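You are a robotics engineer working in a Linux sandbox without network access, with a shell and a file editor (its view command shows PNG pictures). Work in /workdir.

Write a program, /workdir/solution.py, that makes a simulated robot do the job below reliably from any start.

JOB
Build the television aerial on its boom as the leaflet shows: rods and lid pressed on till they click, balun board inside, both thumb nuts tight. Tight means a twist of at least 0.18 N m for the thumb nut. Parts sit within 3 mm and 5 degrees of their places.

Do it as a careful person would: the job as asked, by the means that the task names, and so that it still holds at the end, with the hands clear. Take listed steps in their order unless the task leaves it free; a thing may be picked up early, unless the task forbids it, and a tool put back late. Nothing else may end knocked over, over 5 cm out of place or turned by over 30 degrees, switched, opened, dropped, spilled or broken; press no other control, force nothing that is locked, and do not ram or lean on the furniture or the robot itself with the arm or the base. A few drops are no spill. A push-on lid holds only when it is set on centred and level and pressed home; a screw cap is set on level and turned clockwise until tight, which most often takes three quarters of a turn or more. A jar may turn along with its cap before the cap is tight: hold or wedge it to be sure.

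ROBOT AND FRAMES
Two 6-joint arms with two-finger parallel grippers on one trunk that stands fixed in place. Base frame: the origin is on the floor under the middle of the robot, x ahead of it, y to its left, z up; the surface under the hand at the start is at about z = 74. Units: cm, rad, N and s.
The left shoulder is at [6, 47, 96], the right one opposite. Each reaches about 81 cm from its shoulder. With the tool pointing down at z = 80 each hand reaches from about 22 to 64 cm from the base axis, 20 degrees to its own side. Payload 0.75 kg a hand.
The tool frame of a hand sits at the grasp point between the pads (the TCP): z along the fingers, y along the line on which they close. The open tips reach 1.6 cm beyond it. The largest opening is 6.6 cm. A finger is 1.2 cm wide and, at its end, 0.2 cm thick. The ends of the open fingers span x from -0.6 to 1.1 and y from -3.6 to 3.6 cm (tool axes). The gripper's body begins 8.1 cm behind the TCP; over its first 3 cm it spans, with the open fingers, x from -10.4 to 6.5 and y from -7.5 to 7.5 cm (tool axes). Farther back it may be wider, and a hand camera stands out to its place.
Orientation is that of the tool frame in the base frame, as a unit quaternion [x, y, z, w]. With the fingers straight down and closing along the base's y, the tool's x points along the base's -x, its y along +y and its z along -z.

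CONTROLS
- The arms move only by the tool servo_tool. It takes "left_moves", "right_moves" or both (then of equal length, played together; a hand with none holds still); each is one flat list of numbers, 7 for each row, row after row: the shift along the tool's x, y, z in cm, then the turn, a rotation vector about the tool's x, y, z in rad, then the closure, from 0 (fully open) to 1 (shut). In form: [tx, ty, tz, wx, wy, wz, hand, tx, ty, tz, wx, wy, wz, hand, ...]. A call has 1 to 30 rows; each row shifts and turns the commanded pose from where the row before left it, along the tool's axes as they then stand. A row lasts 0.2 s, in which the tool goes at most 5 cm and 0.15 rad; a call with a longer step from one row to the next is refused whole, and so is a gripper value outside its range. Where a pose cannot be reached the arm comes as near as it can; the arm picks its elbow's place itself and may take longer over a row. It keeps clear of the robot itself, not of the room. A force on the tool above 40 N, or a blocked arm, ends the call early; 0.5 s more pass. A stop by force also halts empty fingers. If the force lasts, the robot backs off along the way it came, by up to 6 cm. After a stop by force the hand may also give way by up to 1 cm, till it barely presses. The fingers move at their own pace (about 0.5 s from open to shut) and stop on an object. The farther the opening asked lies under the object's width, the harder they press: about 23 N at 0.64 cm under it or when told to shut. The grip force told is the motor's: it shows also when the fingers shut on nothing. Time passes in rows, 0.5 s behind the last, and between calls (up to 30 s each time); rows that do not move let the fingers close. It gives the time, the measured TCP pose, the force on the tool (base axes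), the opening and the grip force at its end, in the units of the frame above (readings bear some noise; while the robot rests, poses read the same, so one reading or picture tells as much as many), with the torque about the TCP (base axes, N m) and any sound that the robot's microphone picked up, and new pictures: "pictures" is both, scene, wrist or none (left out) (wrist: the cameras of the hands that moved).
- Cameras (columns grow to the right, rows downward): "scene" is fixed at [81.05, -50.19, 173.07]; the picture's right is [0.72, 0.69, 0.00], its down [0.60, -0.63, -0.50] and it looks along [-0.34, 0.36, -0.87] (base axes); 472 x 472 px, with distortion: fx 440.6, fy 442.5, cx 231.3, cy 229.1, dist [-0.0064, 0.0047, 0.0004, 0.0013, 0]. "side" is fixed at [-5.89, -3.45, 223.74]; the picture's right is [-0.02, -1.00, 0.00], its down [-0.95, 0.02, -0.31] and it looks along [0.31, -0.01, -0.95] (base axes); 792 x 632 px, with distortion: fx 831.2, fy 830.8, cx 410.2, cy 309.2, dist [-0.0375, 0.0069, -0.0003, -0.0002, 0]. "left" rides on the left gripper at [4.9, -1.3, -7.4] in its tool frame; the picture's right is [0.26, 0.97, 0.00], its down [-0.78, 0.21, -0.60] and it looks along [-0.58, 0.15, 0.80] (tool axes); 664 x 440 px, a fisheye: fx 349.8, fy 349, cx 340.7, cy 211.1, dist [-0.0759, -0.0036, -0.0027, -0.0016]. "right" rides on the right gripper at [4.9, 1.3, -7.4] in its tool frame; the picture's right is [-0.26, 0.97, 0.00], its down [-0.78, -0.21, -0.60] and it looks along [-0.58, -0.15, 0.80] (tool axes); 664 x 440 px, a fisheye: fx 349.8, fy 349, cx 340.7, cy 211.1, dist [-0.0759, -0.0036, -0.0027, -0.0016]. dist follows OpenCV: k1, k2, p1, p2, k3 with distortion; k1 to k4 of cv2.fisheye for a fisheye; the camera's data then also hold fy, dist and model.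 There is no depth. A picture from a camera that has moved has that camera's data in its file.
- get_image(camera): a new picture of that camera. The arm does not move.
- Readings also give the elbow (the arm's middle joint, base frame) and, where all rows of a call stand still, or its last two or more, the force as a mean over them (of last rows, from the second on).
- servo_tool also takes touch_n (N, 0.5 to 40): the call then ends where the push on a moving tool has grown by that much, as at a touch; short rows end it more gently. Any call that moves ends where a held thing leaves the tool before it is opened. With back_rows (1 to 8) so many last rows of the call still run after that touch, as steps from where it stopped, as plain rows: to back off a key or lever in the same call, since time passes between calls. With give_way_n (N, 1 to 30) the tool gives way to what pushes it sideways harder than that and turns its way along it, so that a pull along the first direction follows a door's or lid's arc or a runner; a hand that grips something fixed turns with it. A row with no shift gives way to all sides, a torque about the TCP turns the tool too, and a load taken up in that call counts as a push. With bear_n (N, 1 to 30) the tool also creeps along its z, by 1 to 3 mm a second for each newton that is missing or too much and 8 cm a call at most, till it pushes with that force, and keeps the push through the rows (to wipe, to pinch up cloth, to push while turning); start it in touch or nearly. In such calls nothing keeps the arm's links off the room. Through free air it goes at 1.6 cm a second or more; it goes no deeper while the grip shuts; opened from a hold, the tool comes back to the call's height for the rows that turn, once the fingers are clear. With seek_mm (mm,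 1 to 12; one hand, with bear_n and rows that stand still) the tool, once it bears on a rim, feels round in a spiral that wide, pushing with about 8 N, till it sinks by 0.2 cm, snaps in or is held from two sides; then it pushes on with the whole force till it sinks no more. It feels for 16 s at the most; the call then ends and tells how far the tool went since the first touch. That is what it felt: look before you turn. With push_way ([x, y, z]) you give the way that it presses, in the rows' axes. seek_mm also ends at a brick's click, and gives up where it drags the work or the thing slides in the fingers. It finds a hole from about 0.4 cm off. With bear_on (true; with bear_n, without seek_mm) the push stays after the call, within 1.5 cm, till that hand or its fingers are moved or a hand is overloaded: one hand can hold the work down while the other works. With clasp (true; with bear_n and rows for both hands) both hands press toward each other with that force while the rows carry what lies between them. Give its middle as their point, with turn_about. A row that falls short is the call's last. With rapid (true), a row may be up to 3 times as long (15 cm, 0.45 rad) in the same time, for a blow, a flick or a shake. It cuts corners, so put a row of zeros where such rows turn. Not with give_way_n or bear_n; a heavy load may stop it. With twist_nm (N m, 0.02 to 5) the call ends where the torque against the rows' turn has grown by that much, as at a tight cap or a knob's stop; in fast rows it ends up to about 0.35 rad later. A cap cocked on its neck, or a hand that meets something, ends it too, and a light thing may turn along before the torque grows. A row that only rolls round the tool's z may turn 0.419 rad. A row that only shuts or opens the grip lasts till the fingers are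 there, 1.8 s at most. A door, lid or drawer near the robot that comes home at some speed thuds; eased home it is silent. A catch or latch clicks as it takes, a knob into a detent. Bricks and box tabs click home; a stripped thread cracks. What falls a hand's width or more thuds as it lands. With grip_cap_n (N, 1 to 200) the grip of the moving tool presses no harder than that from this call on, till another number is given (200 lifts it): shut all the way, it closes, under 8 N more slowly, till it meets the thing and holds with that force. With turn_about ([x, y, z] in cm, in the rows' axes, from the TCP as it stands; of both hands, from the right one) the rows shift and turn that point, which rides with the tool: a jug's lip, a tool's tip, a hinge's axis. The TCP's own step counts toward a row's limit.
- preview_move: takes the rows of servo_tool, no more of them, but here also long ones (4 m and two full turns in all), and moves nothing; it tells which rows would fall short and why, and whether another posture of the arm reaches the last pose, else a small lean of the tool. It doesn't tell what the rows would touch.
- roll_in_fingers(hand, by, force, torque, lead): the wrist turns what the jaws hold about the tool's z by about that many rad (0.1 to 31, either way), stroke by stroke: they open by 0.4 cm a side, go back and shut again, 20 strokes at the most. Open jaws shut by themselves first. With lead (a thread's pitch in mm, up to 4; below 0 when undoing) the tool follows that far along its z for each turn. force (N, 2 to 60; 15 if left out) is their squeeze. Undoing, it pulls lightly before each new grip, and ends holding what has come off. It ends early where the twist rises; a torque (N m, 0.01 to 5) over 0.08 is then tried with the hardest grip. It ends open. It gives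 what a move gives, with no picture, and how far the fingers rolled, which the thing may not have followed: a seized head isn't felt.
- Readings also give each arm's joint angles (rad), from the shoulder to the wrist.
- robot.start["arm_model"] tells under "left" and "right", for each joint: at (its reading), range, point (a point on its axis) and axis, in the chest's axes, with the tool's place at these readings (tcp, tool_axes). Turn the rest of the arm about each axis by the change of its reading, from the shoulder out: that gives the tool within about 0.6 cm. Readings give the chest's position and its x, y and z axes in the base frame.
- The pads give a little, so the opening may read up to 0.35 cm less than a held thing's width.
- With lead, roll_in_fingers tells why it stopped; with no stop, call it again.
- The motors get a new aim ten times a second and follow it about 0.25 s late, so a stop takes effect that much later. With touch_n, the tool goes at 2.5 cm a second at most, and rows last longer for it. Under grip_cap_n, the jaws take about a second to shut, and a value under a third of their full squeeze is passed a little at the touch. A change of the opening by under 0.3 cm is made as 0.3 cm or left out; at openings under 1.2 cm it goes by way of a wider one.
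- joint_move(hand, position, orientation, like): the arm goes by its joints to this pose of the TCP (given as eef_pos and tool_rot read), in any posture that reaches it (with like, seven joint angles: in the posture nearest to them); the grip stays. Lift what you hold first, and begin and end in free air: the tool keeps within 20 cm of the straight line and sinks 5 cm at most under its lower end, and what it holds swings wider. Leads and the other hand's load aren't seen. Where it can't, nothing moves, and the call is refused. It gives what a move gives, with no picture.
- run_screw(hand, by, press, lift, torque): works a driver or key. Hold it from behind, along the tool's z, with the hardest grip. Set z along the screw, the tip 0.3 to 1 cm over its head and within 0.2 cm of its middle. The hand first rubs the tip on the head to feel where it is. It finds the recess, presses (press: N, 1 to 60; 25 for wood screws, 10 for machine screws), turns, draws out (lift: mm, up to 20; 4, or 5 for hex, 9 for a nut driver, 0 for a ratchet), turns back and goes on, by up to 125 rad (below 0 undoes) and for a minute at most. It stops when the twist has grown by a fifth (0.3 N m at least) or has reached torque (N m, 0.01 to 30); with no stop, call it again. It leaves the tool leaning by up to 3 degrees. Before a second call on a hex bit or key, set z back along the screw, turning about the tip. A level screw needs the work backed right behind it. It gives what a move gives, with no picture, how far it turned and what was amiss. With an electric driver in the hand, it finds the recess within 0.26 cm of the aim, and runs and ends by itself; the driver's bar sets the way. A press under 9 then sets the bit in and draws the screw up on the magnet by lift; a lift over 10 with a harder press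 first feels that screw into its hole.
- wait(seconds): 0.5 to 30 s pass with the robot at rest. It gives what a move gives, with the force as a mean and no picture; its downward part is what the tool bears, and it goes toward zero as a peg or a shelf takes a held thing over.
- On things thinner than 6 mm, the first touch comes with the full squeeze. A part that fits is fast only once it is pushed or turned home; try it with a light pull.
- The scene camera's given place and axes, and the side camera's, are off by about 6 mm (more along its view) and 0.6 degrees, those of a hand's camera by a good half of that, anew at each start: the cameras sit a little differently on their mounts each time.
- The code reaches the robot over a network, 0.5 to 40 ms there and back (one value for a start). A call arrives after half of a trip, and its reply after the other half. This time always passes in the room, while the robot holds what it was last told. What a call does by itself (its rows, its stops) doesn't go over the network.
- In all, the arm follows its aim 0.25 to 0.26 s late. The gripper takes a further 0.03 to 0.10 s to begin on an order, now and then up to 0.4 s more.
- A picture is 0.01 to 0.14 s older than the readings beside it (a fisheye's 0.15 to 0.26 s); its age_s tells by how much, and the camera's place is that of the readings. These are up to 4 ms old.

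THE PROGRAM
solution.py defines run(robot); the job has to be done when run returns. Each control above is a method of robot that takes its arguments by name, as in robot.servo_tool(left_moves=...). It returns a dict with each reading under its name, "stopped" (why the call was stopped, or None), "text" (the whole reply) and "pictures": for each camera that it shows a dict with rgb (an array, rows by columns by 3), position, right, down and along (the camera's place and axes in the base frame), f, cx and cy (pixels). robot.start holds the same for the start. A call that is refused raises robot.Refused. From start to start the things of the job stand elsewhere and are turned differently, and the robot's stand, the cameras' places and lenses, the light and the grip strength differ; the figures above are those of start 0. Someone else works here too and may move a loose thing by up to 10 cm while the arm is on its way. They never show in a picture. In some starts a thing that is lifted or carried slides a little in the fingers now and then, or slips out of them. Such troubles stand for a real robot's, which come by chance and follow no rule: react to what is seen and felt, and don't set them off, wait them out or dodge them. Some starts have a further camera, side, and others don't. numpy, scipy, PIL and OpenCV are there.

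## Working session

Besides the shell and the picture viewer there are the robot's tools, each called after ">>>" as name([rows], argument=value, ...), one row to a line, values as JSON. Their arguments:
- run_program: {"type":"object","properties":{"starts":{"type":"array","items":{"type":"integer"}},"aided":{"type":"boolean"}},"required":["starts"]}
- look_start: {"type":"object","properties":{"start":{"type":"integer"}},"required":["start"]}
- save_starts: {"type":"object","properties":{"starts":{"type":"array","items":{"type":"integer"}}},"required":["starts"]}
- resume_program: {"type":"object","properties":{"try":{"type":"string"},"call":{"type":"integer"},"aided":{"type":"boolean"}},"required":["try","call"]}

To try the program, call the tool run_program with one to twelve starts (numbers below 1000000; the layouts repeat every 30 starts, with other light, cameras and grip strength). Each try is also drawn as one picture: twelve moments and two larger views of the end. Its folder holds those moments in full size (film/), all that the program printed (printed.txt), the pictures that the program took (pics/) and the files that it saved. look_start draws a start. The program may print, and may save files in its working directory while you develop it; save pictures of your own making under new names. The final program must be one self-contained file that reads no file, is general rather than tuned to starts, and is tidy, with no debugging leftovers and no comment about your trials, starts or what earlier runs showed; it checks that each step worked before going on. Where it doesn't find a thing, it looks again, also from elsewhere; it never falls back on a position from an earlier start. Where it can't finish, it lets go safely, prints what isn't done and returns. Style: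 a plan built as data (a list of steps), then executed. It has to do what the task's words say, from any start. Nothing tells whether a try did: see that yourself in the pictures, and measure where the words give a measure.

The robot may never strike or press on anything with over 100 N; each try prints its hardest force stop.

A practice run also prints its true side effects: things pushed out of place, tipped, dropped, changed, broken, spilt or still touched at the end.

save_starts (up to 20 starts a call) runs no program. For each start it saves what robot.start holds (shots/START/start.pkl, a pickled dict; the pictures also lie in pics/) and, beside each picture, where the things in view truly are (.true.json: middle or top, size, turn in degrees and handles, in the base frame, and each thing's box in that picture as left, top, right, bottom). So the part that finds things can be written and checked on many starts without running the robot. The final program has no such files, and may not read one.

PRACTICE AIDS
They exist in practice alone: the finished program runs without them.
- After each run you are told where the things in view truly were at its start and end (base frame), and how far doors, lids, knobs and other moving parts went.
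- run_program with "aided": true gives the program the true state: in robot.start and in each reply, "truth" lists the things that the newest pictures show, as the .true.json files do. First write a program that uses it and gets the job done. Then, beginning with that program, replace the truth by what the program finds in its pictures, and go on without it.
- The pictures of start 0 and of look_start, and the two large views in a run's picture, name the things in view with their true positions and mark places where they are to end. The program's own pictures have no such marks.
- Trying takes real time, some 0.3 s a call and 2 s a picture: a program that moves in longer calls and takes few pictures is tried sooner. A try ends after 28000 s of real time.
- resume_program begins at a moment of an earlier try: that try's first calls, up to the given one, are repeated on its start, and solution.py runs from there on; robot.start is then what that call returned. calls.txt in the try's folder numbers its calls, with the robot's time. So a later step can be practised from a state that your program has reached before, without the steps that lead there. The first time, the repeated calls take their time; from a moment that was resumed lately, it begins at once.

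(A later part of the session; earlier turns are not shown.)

```bash
cd /workdir && cat src/g_plan.py
```

```text
# ------------------------------------------------------- free room and routes

MOST_LEAN, LONGEST_REACH, MAP_SIZE = 62 * DEG, 59.9, (260, 140)
MARGINS = 3.8, 2.4, 1.2
# Where a carry may begin or end: the part's pose, the space around it, and the (arm, grasp) that holds it already.
End = namedtuple('End', 'T around hand', defaults=[None])
Hop = namedtuple('Hop', 'arm grasp source target')
Chain = namedtuple('Chain', 'first hops cost')


def ground(p):
    """The height of the board or the table under points in the board's frame."""
    return np.where((np.abs(p[..., :2]) < BOARD_SIZE / 2).all(-1), 0, -BOARD_THICK)


class Space:
    """The room that the table, the board and the given things (shape, pose) leave."""

    def __init__(self, board, things):
        self.board, self.back = board, inv(board)
        self.cloud = np.vstack([carry(board, BOARD.edge)] + [carry(T, shape.cloud) for shape, T in things])

    def clearance(self, body, T, floor=True, most=1.5):
        p = carry(self.back @ T, body.corners)
        above = (p[:, 2] - ground(p)).min() + 0.15 if floor else most
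        return min(above, body.clearance((self.cloud - T[:3, 3]) @ T[:3, :3], most))

    def arm_clearance(self, arm, q, T, width, most=1.5):
        hand, wrist = hand_solid(width), T[:3, 3] - HAND_LENGTH * T[:3, 2]
        room = self.clearance(hand, T, most=most)
        if wrist[2] < BOARD_TOP + 24:
            forearm, p = arm.links(q)[2][:3, 3] - wrist, self.cloud - wrist
            room = min(room, norm(p - np.outer(np.clip(p @ forearm / FOREARM ** 2, 0, 1), forearm)).min() - 4.5)
        if min(T[0, 3], wrist[0]) < 36 and T[2, 3] < 95:
            room = min(room, ROBOT_BODY.clearance(np.vstack(carry(np.array([T, arm.forward(q)]), hand.wires)), most + 1) - 0.8)
        return room

    def rooms(self, arm, q, T, width, load, most=1.5):
        """The room around the arm, and around its load (shape, pose in the tool's frame)."""
        return np.array([self.arm_clearance(arm, q, T, width, most),
                         self.clearance(load[0], T @ load[1], most=most) if load else most])

    def free(self, arm, q, need, width, load=None):
        """Whether the arm and its load have the needed room in all these postures."""
        if np.isnan(q).any():
            return False
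        tools, need = arm.tool_at(q), np.broadcast_to(need, (len(q), 2))
        return all((self.rooms(arm, q[i], tools[i], width, load, max(*need[i], 0) + 0.1) > need[i]).all()
                   for i in sorted(range(len(q)), key=lambda i: (i + 2) % 5))

    def speeds(self, arm, width, load, q):
        """How fast (cm a row) these postures may be passed: the less room, the slower."""
        rooms = [self.rooms(arm, joints, T, width, load, 4).min() for joints, T in zip(q, arm.tool_at(q))]
        return np.clip(1.3 * np.array(rooms), 1.4, FULL_SPEED)

    def ways_out(self, arm, T):
        home = unit((arm.shoulder - T[:3, 3]) * [1, 1, 0])
        return [unit(way) for way in (Z + 0.15 * home, Z - 2 * T[:3, 2], Z + home, Z - X, 0.4 * Z - X)]

    def way_out(self, arm, T, width, load=None):
        """A direction in which the tool can leave this pose, or None."""
        steps = np.array([[1], [2], [4], [6.5], [9], [12]])
        need = np.minimum(self.rooms(arm, arm.joints_for(T), T, width, load), 0.35) + 0.07 * (steps - 1.2)
        return next((way for way in self.ways_out(arm, T)
                     if self.free(arm, arm.joints_for(shifted(T, steps * way)), need, width, load)), None)

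    def route(self, arm, start, end, width, load=None):
        """Postures that lead from one posture to another, with as wide a margin as can be had, and no higher than needed."""
        ends = [(q, arm.tool_at(q)) for q in (start, end)]
        tight = [(T, self.rooms(arm, q, T, width, load, MARGINS[0])) for q, T in ends]

        def clear(a, b, margin, cap, slope):
            """Whether the way from a to b keeps the margin, which near the route's ends may be as small as it is there."""
            if np.isnan([a, b]).any():
                return False
            q, need = postures_between(a, b, 2.5), margin * np.array([1, 0.8])
            for T, room in tight:
                far, turned = gap(arm.tool_at(q), T)
                need = np.minimum(need, np.minimum(room, cap) - 0.1 + slope * np.maximum(far + 8 * turned - 1, 0)[:, None])
            return self.free(arm, q, need, width, load)

        def exits(q, T):
            """Straight ways out of a posture, by the height that they reach."""
            found = [(T[2, 3], [q])]
            for way in self.ways_out(arm, T):
                knots = [q]
                for step in arm.joints_for(shifted(T, np.outer(np.arange(3, 28, 3), way))):
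                    if not clear(knots[-1], step, 1.1, 0.35, 0.07):
                        break
                    knots = knots + [step]
                    found.append((T[2, 3] + 3 * (len(knots) - 1) * way[2], knots))
            return found

        if clear(start, end, MARGINS[0], MARGINS[0], 0.3):
            return [end]
        pairs = sorted(itertools.product(*(exits(*e) for e in ends)),
                       key=lambda p: len(p[0][1]) + len(p[1][1]) + 0.25 * abs(p[0][0] - p[1][0]))
        for margin in MARGINS:
            tried = Counter()
            for (za, out), (zb, back) in pairs:
                key = round(za / 3), round(zb / 3)
                tried[key] += 1
                if tried[key] < (2 if margin == MARGINS[0] else 4) and clear(out[-1], back[-1], margin, margin, 0.08 * margin):
                    return out[1:] + back[::-1]
        return None

    def sweep(self, arm, T, width):
        """How far the hand, at T, can roll back (negative) and forth without touching anything."""
        def limit(sense):
            angles = sense * np.arange(0.1, 2.45, 0.1)
            postures = arm.joints_for(T @ turn(Z, angles))
            return sense * 0.1 * next((k for k, q in enumerate(postures) if not self.free(arm, q[None], 0.25, width)), len(angles))

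        return limit(-1), limit(1)

    @staticmethod
    def cells(p):
        """The index of points (board's frame) in a map of the work area."""
        return tuple(np.clip(p[..., k] / 0.5 + n / 2 + 0.5, 0, n - 1).astype(int) for k, n in enumerate(MAP_SIZE))

    def heights(self):
        p, heights = carry(self.back, self.cloud), np.zeros(MAP_SIZE, np.float32)
        np.maximum.at(heights, self.cells(p), p[:, 2])
        return cv2.dilate(heights, np.ones((3, 3), np.uint8))

    def overhead(self, points, T):
        """How high the lowest of the points, carried by each pose, lies above whatever is under it."""
        p = carry((self.back @ T).astype(np.float32), points)
        return (p[..., 2] - self.heights[self.cells(p)]).min(-1)

    def open_places(self, kind, arms, near, count):
        """Poses in which the part could lie on the board, clear of things and well within reach, with their costs."""
        x, y = (a.ravel() for a in np.meshgrid(np.arange(-40.5, 41, 1.5), np.arange(-13.5, 13, 1.5)))
        grid = np.column_stack([x, y, 0 * x])
        lying = np.concatenate([kind.attitudes(rest, 15) for rest in kind.rests])
        distance = 0.5 * cv2.distanceTransform((self.heights < 0.3).astype(np.uint8), cv2.DIST_L2, 5)
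        outline = carry(lying, kind.shape.cloud[np.unique((kind.shape.cloud / 2.5).round(), axis=0, return_index=True)[1]])
        room = distance[self.cells(grid[:, None, None] + outline)].min(-1)
        far = np.array([norm(carry(self.board, grid)[:, :2] - arm.shoulder[:2]) for arm in arms])
        cost = 0.4 * np.maximum(6.5 - distance[self.cells(grid)], 0) + 0.15 * np.maximum(far.min(0) - 52, 0)
        cost += 0.02 * norm(grid[:, None] - carry(self.back, near)).min(1) + 0.4 * (np.abs(y) > 12.5)
        cost = cost + 100 * (room.max(1) < 1.3)
        places, costs = [np.zeros((0, 4, 4))], [[]]
        for k in range(count):
            i = (cost + (k % 3 > 0) * 0.3 * np.maximum(far.max(0) - 56, 0)).argmin()
            if cost[i] < 100:
                fits = room[i] >= 1.3
                places.append(self.board @ shifted(lying[fits], grid[i]))
                costs.append(cost[i] + 1.5 * ramp(room[i, fits], 3, 1.3))
                cost[norm(grid - grid[i]) < (2.9 if count < 50 else 2)] += 100
        return np.concatenate(places), np.concatenate(costs)


def strain(arm, T):
    """How awkward these tool poses are for the arm; infinite where it cannot take them."""
    q = arm.joints_for(T)
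    reach = norm(T[..., :3, 3] - HAND_LENGTH * T[..., :3, 2] - arm.stand(arm.error)[:3] @ np.r_[arm.shoulder, 1])
    cost = 1.5 * (angle(T[..., :3, 2], -Z) / (45 * DEG)) ** 2 + 3 * ramp(reach, 55, 60) ** 2
    cost += 2 * ramp(np.minimum(q - JOINT_LOW, JOINT_HIGH - q).min(-1), 0.3, 0) + 0.1 * np.abs(q[..., 5])
    return np.where(np.isnan(cost) | (reach > LONGEST_REACH), np.inf, cost)


def swung(P, grasp, share=1):
    """The pose of a part that lay at P, once the fingers have turned it by this share of the grasp's skew."""
    pinch = carry(P @ grasp.T, FINGERTIP)
    return shifted(turn(Z, share * grasp.skew) @ shifted(P, -pinch), pinch)


def makeshift_grasps(arms, kind, source, most):
    """The few best holds on a bare rod that can be had where the part lies."""
    P, found = source.T, []
    grasps = [g._replace(skew=skew * DEG, penalty=g.penalty + abs(skew) / 8) for g in kind.grasps
              if g.penalty >= MAKESHIFT and -(P @ g.T)[2, 2] > np.cos(MOST_LEAN)
              for skew in (range(-48, 49, 12) if abs((P @ g.T)[2, 1]) < 0.3 else [0])]
    if not grasps:
        return []
    tools = P @ np.array([g.T for g in grasps])
    pinches = carry(tools, FINGERTIP)
    tools = shifted(turn(Z, np.array([g.skew for g in grasps])) @ shifted(tools, -pinches), pinches)

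    def fitting(grasp, T):
        """The grasp with an opening that passes the rod, where there is room for that and for the rod's swing."""
        for opening in (2.2, 3.0, 4.0) if grasp.skew else [grasp.opening]:
            if source.around.clearance(hand_solid(opening), T) < 0.2:
                return None
            if hand_solid(opening).clearance(carry(inv(T) @ P, kind.shape.cloud)) > (0.3 if grasp.skew else 0):
                swing = [swung(P, grasp, share) for share in (0.5, 1) if grasp.skew]
                if all(source.around.clearance(kind.shape, raised(S, 0.1), floor=False) > 0.2 for S in swing):
                    return grasp._replace(opening=opening)
                return None

    for arm in arms:
        cost = strain(arm, tools) + [g.penalty for g in grasps]
        found += itertools.islice(filter(None, (fitting(grasps[i], tools[i]) for i in cost.argsort()[:np.isfinite(cost).sum()])), most)
    return found


def plan_hops(arms, kind, sources, goals, space, shunned=(), spots=24, budget=400):
    """The cheapest chain of carries that takes a part from one of the sources to one of the goals, or else just aside.

    In between, the part is set down on the board to be taken anew. Places and holds form a graph, whose links are
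    checked for room only when a chain uses them."""
    ends, first, fixed = sources + goals, len(sources), len(sources) + len(goals)
    places, toll = space.open_places(kind, arms, np.array([end.T[:3, 3] for end in ends]), spots)
    places, toll = np.concatenate([[end.T for end in ends], places]), np.r_[np.zeros(fixed), toll / 2]
    is_goal = (np.arange(len(places)) >= first) & (np.arange(len(places)) < fixed)
    grasps = [g for g in kind.grasps if g.penalty < MAKESHIFT]
    owner = [-1] * len(grasps)
    for k, source in enumerate(sources):
        grasps += [source.hand[1]] if source.hand else makeshift_grasps(arms, kind, source, spots // first)
        owner += [k] * (len(grasps) - len(owner))
    held, owner = np.array([g.T for g in grasps]), np.array(owner)
    limit = np.where(is_goal[:, None], [(g.lean or -1) * DEG for g in grasps], MOST_LEAN)
    allowed = -places[:, 2, :3] @ held[:, :3, 2].T > np.where(limit < 0, 2, np.cos(limit))
    for k, source in enumerate(sources):
        allowed[k] = (owner == k) | allowed[k] & (owner < 0) & (source.hand is None)
    at, by = np.nonzero(allowed)
    tools, keep = places[at] @ held[by], at < fixed
    for i in np.flatnonzero(owner[by] == at):
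        tools[i] = swung(places[at[i]], grasps[by[i]]) @ held[by[i]]
    for opening in {g.opening for g in grasps}:
        these = np.array([g.opening == opening for g in grasps])[by]
        keep[these] |= space.overhead(hand_solid(opening).corners, tools[these]) > 0.25
    at, by, tools = at[keep], by[keep], tools[keep]
    base = 5 + toll[at] + np.array([g.penalty for g in grasps])[by] / 2
    cost = np.array([base + strain(arm, tools) * np.where(is_goal[at], 2, 1) for arm in arms])
    if sources[0].hand:
        cost[:, at == 0] = [[5 if arm is sources[0].hand[0] else np.inf] for arm in arms]
    side, link = np.nonzero(np.isfinite(cost))
    size = len(places) + len(arms) * len(grasps)
    graph = csr_matrix((cost[side, link], (at[link], len(places) + side * len(grasps) + by[link])), shape=(size, size))

    def parts(node):
        k, g = divmod(node - len(places), len(grasps))
        return arms[k], grasps[g]

    def extra_cost(place, node):
        """What a link costs on top for want of room."""
        if place < first and sources[place].hand:
            return 0
        arm, grasp = parts(node)
        P = swung(places[place], grasp, place < first)
        T, load = P @ grasp.T, (kind.shape, inv(grasp.T))
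        around = ends[place].around if place < fixed else space
        opening = min(grasp.opening, grasp.width + 0.8) if is_goal[place] else grasp.opening
        q = arm.joints_for(np.array([T, T @ pose(-2.5 * Z)]))
        if np.isnan(q).any() or not around.free(arm, q[1:], 0.25, opening):
            return np.inf
        room = around.arm_clearance(arm, q[0], T, opening)
        if room < 0.2 or place >= fixed and around.clearance(kind.shape, raised(P, 0.1), floor=False) < 0.8:
            return np.inf
        if (around.way_out(arm, T @ pose(-2.5 * Z), opening) is None
                or around.way_out(arm, raised(T, kind.gates[0] + 0.4 if is_goal[place] else 0), grasp.width, load) is None):
            return np.inf
        return 4 * ramp(room, 0.5, 0.2) + 6 * sum(a is arm and max(gap(S, T)) < 0.5 for a, S in shunned)

    checked = set()
    for _ in range(budget):
        far, before, _ = dijkstra(graph, False, range(first), True, min_only=True, limit=200)
        targets = far[first:fixed if goals else len(places)]
        if not np.isfinite(targets).any():
            return None
        chain = [first + targets.argmin()]
        while chain[0] >= first:
            chain.insert(0, before[chain[0]])
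        links = [(min(pair), max(pair)) for pair in zip(chain, chain[1:])]
        fresh = [link for link in sorted(links) if link not in checked]
        if not fresh:
            hops = [Hop(*parts(node), places[a], places[b]) for a, node, b in zip(chain[::2], chain[1::2], chain[2::2])]
            return Chain(chain[0], hops, far[chain[-1]])
        for link in fresh:
            checked.add(link)
            graph[link] += extra_cost(*link)
    return None


def plan_harder(*problem, **options):
    return plan_hops(*problem, **options) or plan_hops(*problem, **options, spots=80, budget=800)
```

```bash
cd /workdir && cat src/h_spot.py src/i_bench.py
```

```text
# -------------------------------------------------------------- finding things

CELL = 0.4
WORK_AREA = np.array([[-56.0, -23], [56, 29]])
Find = namedtuple('Find', 'T support edges fill')


def merit(find):
    return find.support + find.fill


def convincing(find):
    return find.support > 0.42 and find.fill > 0.5 and merit(find) > 1.1 and find.edges > 15


def find_board(view):
    """The board's pose from a fixed camera, as a blue rectangle with table around it, and how well it fits."""
    gain = (2 * view.suits[COLOURS.index('blue')].astype(np.float32) - 1) * view.clear
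    u, v = np.meshgrid(np.arange(-85, 85, 0.5), np.arange(-50, 50, 0.5))
    inner, outer = (tuple(int(n) for n in size / 0.5 + 1) for size in (BOARD_SIZE, BOARD_SIZE + 8))
    best = None, -np.inf
    for yaw in np.arange(-120, -59, 1.5) * DEG:
        plane = shifted(turn(Z, yaw), [48, 0, BOARD_TOP])
        points = carry(inv(view.camera) @ plane, np.column_stack([u.ravel(), v.ravel(), 0 * u.ravel()]))
        flat = sample(gain, view.pixels(points)).reshape(u.shape)
        score = 2 * cv2.boxFilter(flat, -1, inner, normalize=False) - cv2.boxFilter(flat, -1, outer, normalize=False)
        at = np.unravel_index(score.argmax(), score.shape)
        if score[at] / np.prod(outer) > best[1]:
            best = plane @ pose([u[at], v[at], 0]), score[at] / np.prod(outer)
    return best


def find_leaflet(view, board):
    """The pose of the leaflet behind the board, as a leaning sheet that is whiter than its surroundings, and how well it fits."""
    tone = cv2.GaussianBlur(np.log(view.rgb[:, :, 2].astype(np.float32) + 10), (0, 0), 0.8) / 0.15
    corners = np.array([s * LEAFLET_WIDTH / 2 * X + up * LEAFLET_SLOPE for s, up in ((-1, 0), (1, 0), (1, 1), (-1, 1))])
    outline = np.linspace(corners, np.roll(corners, 1, 0), 14)[1:-1].reshape(-1, 3)

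    def best_of(trials):
        poses = board @ shifted(turn(Z, trials[:, 2] * DEG), trials * [1, 1, 0] - BOARD_THICK * Z)
        score = view.contrast(tone, inv(view.camera) @ poses, outline, 0.98 * outline + 0.01 * LEAFLET_SLOPE, 1.5)
        return trials[score.argmax()], poses[score.argmax()], score.max()

    rough = [best_of(np.array(list(itertools.product(np.arange(-20, 20, 0.7), np.arange(18, 30, 0.5), [yaw]))))[0]
             for yaw in np.arange(-15, 16, 1.5)]
    nudges = np.array(list(itertools.product([0, -0.3, 0.3], [0, -0.2, 0.2], [0, -0.6, 0.6])))
    return best_of(np.concatenate([trial + nudges for trial in rough]))[1:]


def find_camera_seat(views, mount, doubt):
    """A hand camera's pose in the tool's frame, from the open fingers, which stay dark in all of its views."""
    rgb = np.sort([view.rgb for view in views], axis=0)[-2]
    tone = -cv2.GaussianBlur(np.log(rgb.mean(2, dtype=np.float32) + 10), (0, 0), 1.5) / 0.6
    blades, roots = Shape(finger_blades(OPENING)), Shape(finger_roots(OPENING))
    index, rim = blades.outline(mount[:3, 3])
    index = index[rim & (blades.edge[index, 2] > -2.5)]
    outline, within = blades.edge[index], blades.edge[index] - 0.05 * (blades.side1 + blades.side2)[index]
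    camera, tool = Belief(mount, doubt), Belief(np.eye(4))
    for step in (0.08, 0.02):
        seats = camera.T @ pose(step * np.array(list(itertools.product(range(-10, 11), repeat=3))) * [1, 1, 1.8])
        camera.T = seats[views[0].contrast(tone, inv(seats), outline, within, 3).argmax()]
    fit([Sight(v, camera, blades, tool) for v in views], (5, 4, 3), [Sight(v, camera, roots, tool) for v in views])
    return camera


def covers(view, things):
    return [Sight(view, Belief(view.camera), shape, Belief(T)) for shape, T in things]


def colour_fit(sights, others):
    """How well the pixels that the shape would fill suit its colours, each colour counting alike, and its share in sight."""
    (suited, seen), whole = np.zeros((2, len(COLOURS))), 1e-9
    for sight in sights:
        T, shape, view = relative(sight), sight.shape, sight.view
        p, eye = carry(T, shape.face), inv(T)[:3, 3]
        size = shape.area * np.maximum(-(p * (shape.normal @ T[:3, :3].T)).sum(1), 0) / norm(p) ** 3
        size[size > 0] *= ~shape.hides(eye, (shape.face + 0.03 * shape.normal)[size > 0])
        shown, whole = size * in_sight(sight, p, others), whole + size.sum()
        np.add.at(suited, shape.face_colour, shown * view.suits[(shape.face_colour, *view.index(view.pixels(p)))])
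        np.add.at(seen, shape.face_colour, shown)
    weight = 1 / (seen + 0.15 * seen.sum() + 1e-9)
    return weight @ suited / (weight @ seen + 1e-9), seen.sum() / whole


def appraise(sights, others, support, edges):
    return Find(sights[0].body.T, support @ edges / max(edges.sum(), 1e-6), edges.sum(), colour_fit(sights, others)[0])


def settled(kind, T):
    """The pose (board's frame) to which a part that is put at T tips over the board's edge."""
    shape, tilts = kind.shape, np.array([(x, y, 0) for x in (0, -1, 1) for y in (0, -1, 1)]) * 2.5 * DEG
    for _ in range(14):
        middle = carry(T, shape.middle)
        poses = shifted(pose(R=rot(tilts)) @ shifted(T, -middle), middle)
        p = carry(poses, shape.cloud)
        lifts = (ground(p) - p[..., 2]).max(1)
        best = (lifts + 0.1 * norm(tilts)).argmin()
        T = raised(poses[best], lifts[best])
        if best == 0:
            break
    return T


def refine(kind, T, views, board, known, level=True):
    """Fits a part that lies about at T to the nearest of the views."""
    corners = carry(inv(board) @ T, kind.shape.corners)
    level = level and np.ptp(ground(corners[corners[:, 2] < corners[:, 2].min() + 1.1])) == 0
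    A = adjoint(inv(T) @ pose(carry(T, kind.shape.centre)))
    body = Belief(T, A @ (spread([0.4, 0.4, 0.12], [1, 1, 5]) if level else spread(0.4, [8, 8, 5])) @ A.T)
    views = [v for v in views if v.usable(v.pixels(carry(inv(v.camera) @ T, kind.shape.face[::7]))).mean() > 0.25]
    views = sorted(views, key=lambda v: norm(v.camera[:3, 3] - T[:3, 3]))[:4]
    if not views:
        return Find(T, 0, 0, 0)
    sights = [Sight(v, Belief(v.camera), kind.shape, body) for v in views]
    others = [cover for v in views for cover in covers(v, known)]
    scale = views[0].focal[0] / norm(views[0].camera[:3, 3] - T[:3, 3])
    if not level or scale > 18:
        search(sights, body, count=60, most=100, worth=0.3 * scale ** 2)
    return appraise(sights, others, *fit(sights, (10, 6, 4, 3) if scale > 18 else (6, 4, 3), others))


def best_fit(kind, starts, views, board, known):
    """The best of the fits from these poses, after the most promising ones have had a second go."""
    finds = sorted((refine(kind, T, views, board, known) for T in starts), key=merit)
    return max(finds + [refine(kind, find.T, views, board, known) for find in finds[-2:] if merit(find) > 0.8], key=merit)


class Scan:
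    """Tries a part at every place of a patch of the work area, by its colours in the views."""

    def __init__(self, views, board, patch):
        self.views, self.board, self.pixels = views, board, {}
        x, y = np.meshgrid(*(np.arange(a, b, CELL) for a, b in patch.T), indexing='ij')
        self.grid = np.stack([x, y, ground(np.stack([x, y], -1))], -1)

    def layer(self, colour, level, masks):
        """How well the places at this height suit the colour, from -1 to 1; near views count more."""
        if level not in self.pixels:
            seen = [carry(inv(v.camera) @ self.board, self.grid.reshape(-1, 3) + level * CELL * Z) for v in self.views]
            self.pixels[level] = [(np.ravel_multi_index(v.index(v.pixels(p)), v.clear.shape).astype(np.int32),
                                   np.minimum(35 / norm(p), 2).astype(np.float32)) for v, p in zip(self.views, seen)]
        gain, total = 0, 0.25
        for view, mask, (index, near) in zip(self.views, masks, self.pixels[level]):
            weight = near * mask.take(index)
            gain, total = gain + weight * (2 * view.suits[colour].take(index).astype(np.float32) - 1), total + weight
        return (gain / total).reshape(self.grid.shape[:2])

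    def candidates(self, kind, known, places, each):
        """For each of the likeliest places, the likeliest poses there."""
        masks = [v.clear & ~v.covered(known, 1) for v in self.views]
        pad, (n, m) = int(2 * kind.shape.radius / CELL), self.grid.shape[:2]
        layer = functools.cache(lambda colour, level: np.pad(self.layer(colour, level, masks), pad))
        scores, poses = [], []
        for rest, (core, colours) in zip(kind.rests, kind.cores):
            for T in kind.attitudes(rest, 7.5 if kind.shape.radius > 5 else 15):
                cells = np.round(carry(T, core) / CELL).astype(int) + [pad, pad, 0]
                scores.append(sum(layer(c, k)[i:i + n, j:j + m] for (i, j, k), c in zip(cells.tolist(), colours)) / len(core))
                poses.append(T)
        scores, poses = np.array(scores), np.array(poses)
        best = scores.max(0)
        for _ in range(places):
            at = np.unravel_index(best.argmax(), best.shape)
            least, near = max(best[at] - 0.3, -0.2), norm(self.grid[..., :2] - self.grid[at][:2]) < 2.8
            if best[at] < least:
                return
            best[near], local, group = -1, scores[:, near], []
            top = local.max(1)
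            while len(group) < each and top.max() >= least:
                k = top.argmax()
                group.append(self.board @ settled(kind, shifted(poses[k], self.grid[near][local[k].argmax()])))
                top[gap(poses, poses[k])[1] < 25 * DEG] = -1
            yield group

    def parts(self, kind, number, known, spare=3):
        """Up to so many parts of this kind that the views show beyond doubt, besides the known things; and unsure finds."""
        finds = [best_fit(kind, group, self.views, self.board, known) for group in self.candidates(kind, known, number + spare, 8)]
        sure, unsure = [], []
        for find in sorted(finds, key=merit, reverse=True):
            if not any(overlap(kind.shape, find.T, *thing) for thing in known + [(kind.shape, t.T) for t in sure]):
                (sure if convincing(find) else unsure).append(find)
        return sure[:number], [find for find in unsure if merit(find) > 0.8]


def overlap(shape, T, other, P):
    """Whether a fair share of one shape lies inside the other."""
    return (other.depths(carry(inv(P) @ T, shape.face)).min(1) < 0.15).mean() > 0.2


# ------------------------------------------------------- what is on the bench

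DOWN = turn(Y, np.pi)
# Views for the first survey: the spot looked at (toward the arm's own side, away from the robot), heading, distance.
SURVEY = [(12, -7, 0, 36), (36, -7, 60, 34), (36, 8, 150, 34), (12, 8, -60, 34), (22, 0, -120, 30), (4, 0, 100, 30)]


class Setback(Exception):
    """A step did not work out, and may be tried anew."""


class Part:
    def __init__(self, kind, T):
        self.kind, self.T = kind, T
        self.fitted = self.doubted = self.seen_close = self.vetted = False


@functools.cache
def looking_attitudes():
    leans = [0 * X] + [rot(toward * DEG * Z) @ X * lean * DEG for lean in (15, 30, 45) for toward in range(0, 360, 30)]
    return np.concatenate([pose(R=rot(lean)) @ turn(Z, np.arange(0, 360, 30) * DEG) @ DOWN for lean in leans])


class Bench:
    """Keeps track of the board, the boom and the parts, and of the arms' errors, by pictures."""

    def __init__(self, picture):
        view = View(picture)
        self.board, blueness = find_board(view)
        leaflet, contrast = find_leaflet(view, self.board)
        self.certainty = min(blueness / 0.2, contrast / 0.45)
        self.fixtures, self.parts = [(BOOM, self.board), (LEAFLET, leaflet)], []
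        self.sky = Space(raised(self.board, 12.5), [(LEAFLET, raised(leaflet, 8))])

    def things(self, *but):
        return self.fixtures + [(p.kind.shape, p.T) for p in self.parts if p not in but]

    def space(self, *but, more=()):
        return Space(self.board, self.things(*but) + list(more))

    def loose(self, kind=None):
        return [p for p in self.parts if kind in (None, p.kind) and not p.fitted]

    def vantage(self, arm, target, heading, distance):
        """A tool pose, high above everything, from which the hand's camera looks down on the target."""
        eye, attitudes = arm.mount[:3, 3], looking_attitudes()
        gaze = unit(5.4 * Z - eye)
        wanted = rot(-arm.sign * heading * DEG * Z) @ ((target - arm.shoulder) * [1, 1, 0])
        cost = angle(attitudes[:, :3, :3] @ gaze, -Z) + 0.7 * angle(-attitudes[:, :3, 0] * [1, 1, 0], wanted)
        tools = shifted(attitudes, target - carry(attitudes, eye + distance * gaze))[cost.argsort()]
        return next((T for T in tools[np.isfinite(strain(arm, tools))] if self.sky.clearance(hand_solid(OPENING), T) > 1.4), None)

    @staticmethod
    def picture(arm):
        view = View(arm.stand_still(pictures='wrist')['pictures'][arm.side])
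        view.q, view.opening = arm.q, arm.width
        return view

    @staticmethod
    def mask_fingers(arm, view):
        view.clear &= ~view.silhouette(finger_blades(view.opening) + finger_roots(view.opening), inv(arm.seat), 4)

    def register(self, arm, view, others=(), seed=0):
        """Finds the camera's true pose from the board and the boom, and learns the arm's errors from it."""
        slope = arm.camera_slope(view.q)
        expected = slope @ arm.doubt @ slope.T
        camera, board = Belief(arm.camera_at(view.q), expected), Belief(self.board)
        blur = view.focal[0] * np.sqrt(np.trace(expected[3:, 3:]) + np.trace(expected[:3, :3]) / 30 ** 2)
        boom = Sight(view, camera, BOOM, board)
        if blur > 10:
            search([Sight(view, camera, BORDER, board), boom], camera, most=400, worth=300, seed=seed)
        hidden = [Sight(view, camera, shape, Belief(T)) for shape, T in others]
        support, edges = fit([Sight(view, camera, BOARD, board), boom], (12, 8, 5, 3), hidden)
        arm.learn(slope, expected, log6(inv(camera.prior) @ camera.T), camera.covariance)
        view.camera = camera.T
        return (2 * support - 1) @ edges

    def calibrate(self, arm, views):
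        """Finds the camera's seat from the open fingers, then the errors that best explain all the views."""
        camera = find_camera_seat(views, arm.mount, arm.doubt[SEAT, SEAT])
        arm.error[SEAT], arm.doubt[SEAT, SEAT] = log6(inv(arm.mount) @ camera.T), camera.covariance + spread(0.02, 0.05)
        for view in views:
            self.mask_fingers(arm, view)
        before, outcomes = (arm.error, arm.doubt), []

        def go_through(order, seed):
            score = 0
            for view in order:
                arm.forget(100)
                score += self.register(arm, view, seed=seed)
            return score

        for seed in range(2 * len(views)):
            arm.error, arm.doubt = before
            order = views[seed // 2:] + views[:seed // 2]
            outcomes.append((go_through(order[::-1] if seed % 2 else order, seed), arm.error, arm.doubt))
        _, arm.error, doubt = max(outcomes, key=lambda outcome: outcome[0])
        arm.doubt = doubt + 0.01 * before[1]
        score = go_through(views, 0)
        for view in views:
            view.discount(self.board)
        return score

    def look(self, arm, view=None, held=None):
        """Places a picture of this hand's camera, and notes which parts are no longer where they lay."""
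        view = view or self.picture(arm)
        self.mask_fingers(arm, view)
        self.register(arm, view, self.things()[1:])
        view.discount(self.board)
        sights = covers(view, self.things())
        for part, sight in zip(self.parts, sights[len(self.fixtures):]):
            if not part.fitted and part is not held and norm(view.camera[:3, 3] - part.T[:3, 3]) < 35:
                fill, share = colour_fit([sight], sights)
                part.doubted |= share > 0.6 and fill < 0.22
        return view

    def sightings(self, views, spots):
        """In how many of the views each spot (board's frame) shows well."""
        count = np.zeros(len(spots))
        for view in views:
            p = carry(inv(view.camera) @ self.board, spots)
            count += (view.clear & ~view.covered(self.things()))[view.index(view.pixels(p))] * ramp(norm(p), 50, 35)
        return count

    def take_stock(self, views, missing, patch=WORK_AREA):
        """Adds those of the missing parts (kind: number) that the views show; gives the places of unsure finds."""
        scan, hints = Scan(views, self.board, patch), []
        for kind, number in missing.items():
            sure, unsure = scan.parts(kind, number, self.things())
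            self.parts += [Part(kind, find.T) for find in sure]
            hints += [find.T[:3, 3] for find in unsure[:2 * (number - len(sure))]]
        return hints

    def place_exactly(self, part, view):
        """Corrects a lying part's pose from a close view; False where the part is not there."""
        known, at = self.things(part), carry(inv(self.board), part.T[:3, 3])[:2]
        best = refine(part.kind, part.T, [view], self.board, known)
        if merit(best) < 1.5 or not part.seen_close:
            group = next(Scan([view], self.board, at + [[-2], [2]]).candidates(part.kind, known, 1, 5), [])
            rivals = [refine(part.kind, T, [view], self.board, known) for T in group]
            rivals.append(refine(part.kind, part.T, [view], self.board, known, level=False))
            best = max([best] + [rival for rival in rivals if merit(rival) > merit(best) + 0.06], key=merit)
        part.T, part.doubted = (best.T, False) if convincing(best) else (part.T, True)
        part.seen_close = not part.doubted
        return part.seen_close

    def find_on_seat(self, part, view, seat):
        """How the part truly sits, where it has just been let go."""
        A = adjoint(pose(part.kind.shape.centre))
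        sights = [Sight(view, Belief(view.camera), part.kind.shape, Belief(seat, A @ spread(0.2, 2.5) @ A.T))]
        others = covers(view, self.things(part))
        return appraise(sights, others, *fit(sights, (8, 5, 4, 3), others, faith=0.1))

    def find_hold(self, arm, view, kind, hold):
        """The pose in the tool's frame of a part that was held at hold and may have slid; None where it is not seen."""
        view.camera = arm.camera_at(view.q)
        view.discount(self.board)
        camera, pinch = Belief(arm.seat), pose(FINGERTIP - 0.4 * Z)
        A = adjoint(inv(hold) @ pinch)
        fingers = [Sight(view, camera, Solid(finger_blades(view.opening) + finger_roots(view.opening)), Belief(np.eye(4)))]

        def attempt(T, slack, reaches):
            body = Belief(T, A @ spread([0.1 * slack, 0.04, 0.1 * slack], [0.8, 1.5 * slack, 0.8]) @ A.T)
            sights = [Sight(view, camera, kind.shape, body)]
            return appraise(sights, fingers, *fit(sights, reaches, fingers, faith=0.1))

        def likelihood(find):
            far, turned = gap(inv(hold) @ pinch, inv(find.T) @ pinch)
            return find.support + 0.5 * find.fill - 0.1 * far - 0.25 * turned

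        slides = pose(np.array(list(itertools.product(np.arange(-0.9, 1, 0.3), [0], np.arange(-0.9, 1, 0.3)))))
        starts = [hold]
        for pivot in np.array([0, -7, 7, -16, 16, -28, 28, -42, 42]) * DEG:
            poses = pinch @ slides @ turn(Y, pivot) @ inv(pinch) @ hold
            starts += list(poses[colour_score(Sight(view, camera, kind.shape, Belief(poses))).argsort()[-2:]])
        rough = sorted((attempt(T, 3, (12, 7, 4)) for T in starts), key=likelihood)[-3:]
        moved = max((attempt(attempt(find.T, 3, (8, 5)).T, 2, (4, 3)) for find in rough), key=likelihood)
        kept = attempt(hold, 1.2, (5, 4, 3))
        best = moved if likelihood(moved) > likelihood(kept) + 0.03 else kept
        return best if convincing(best) else None
```

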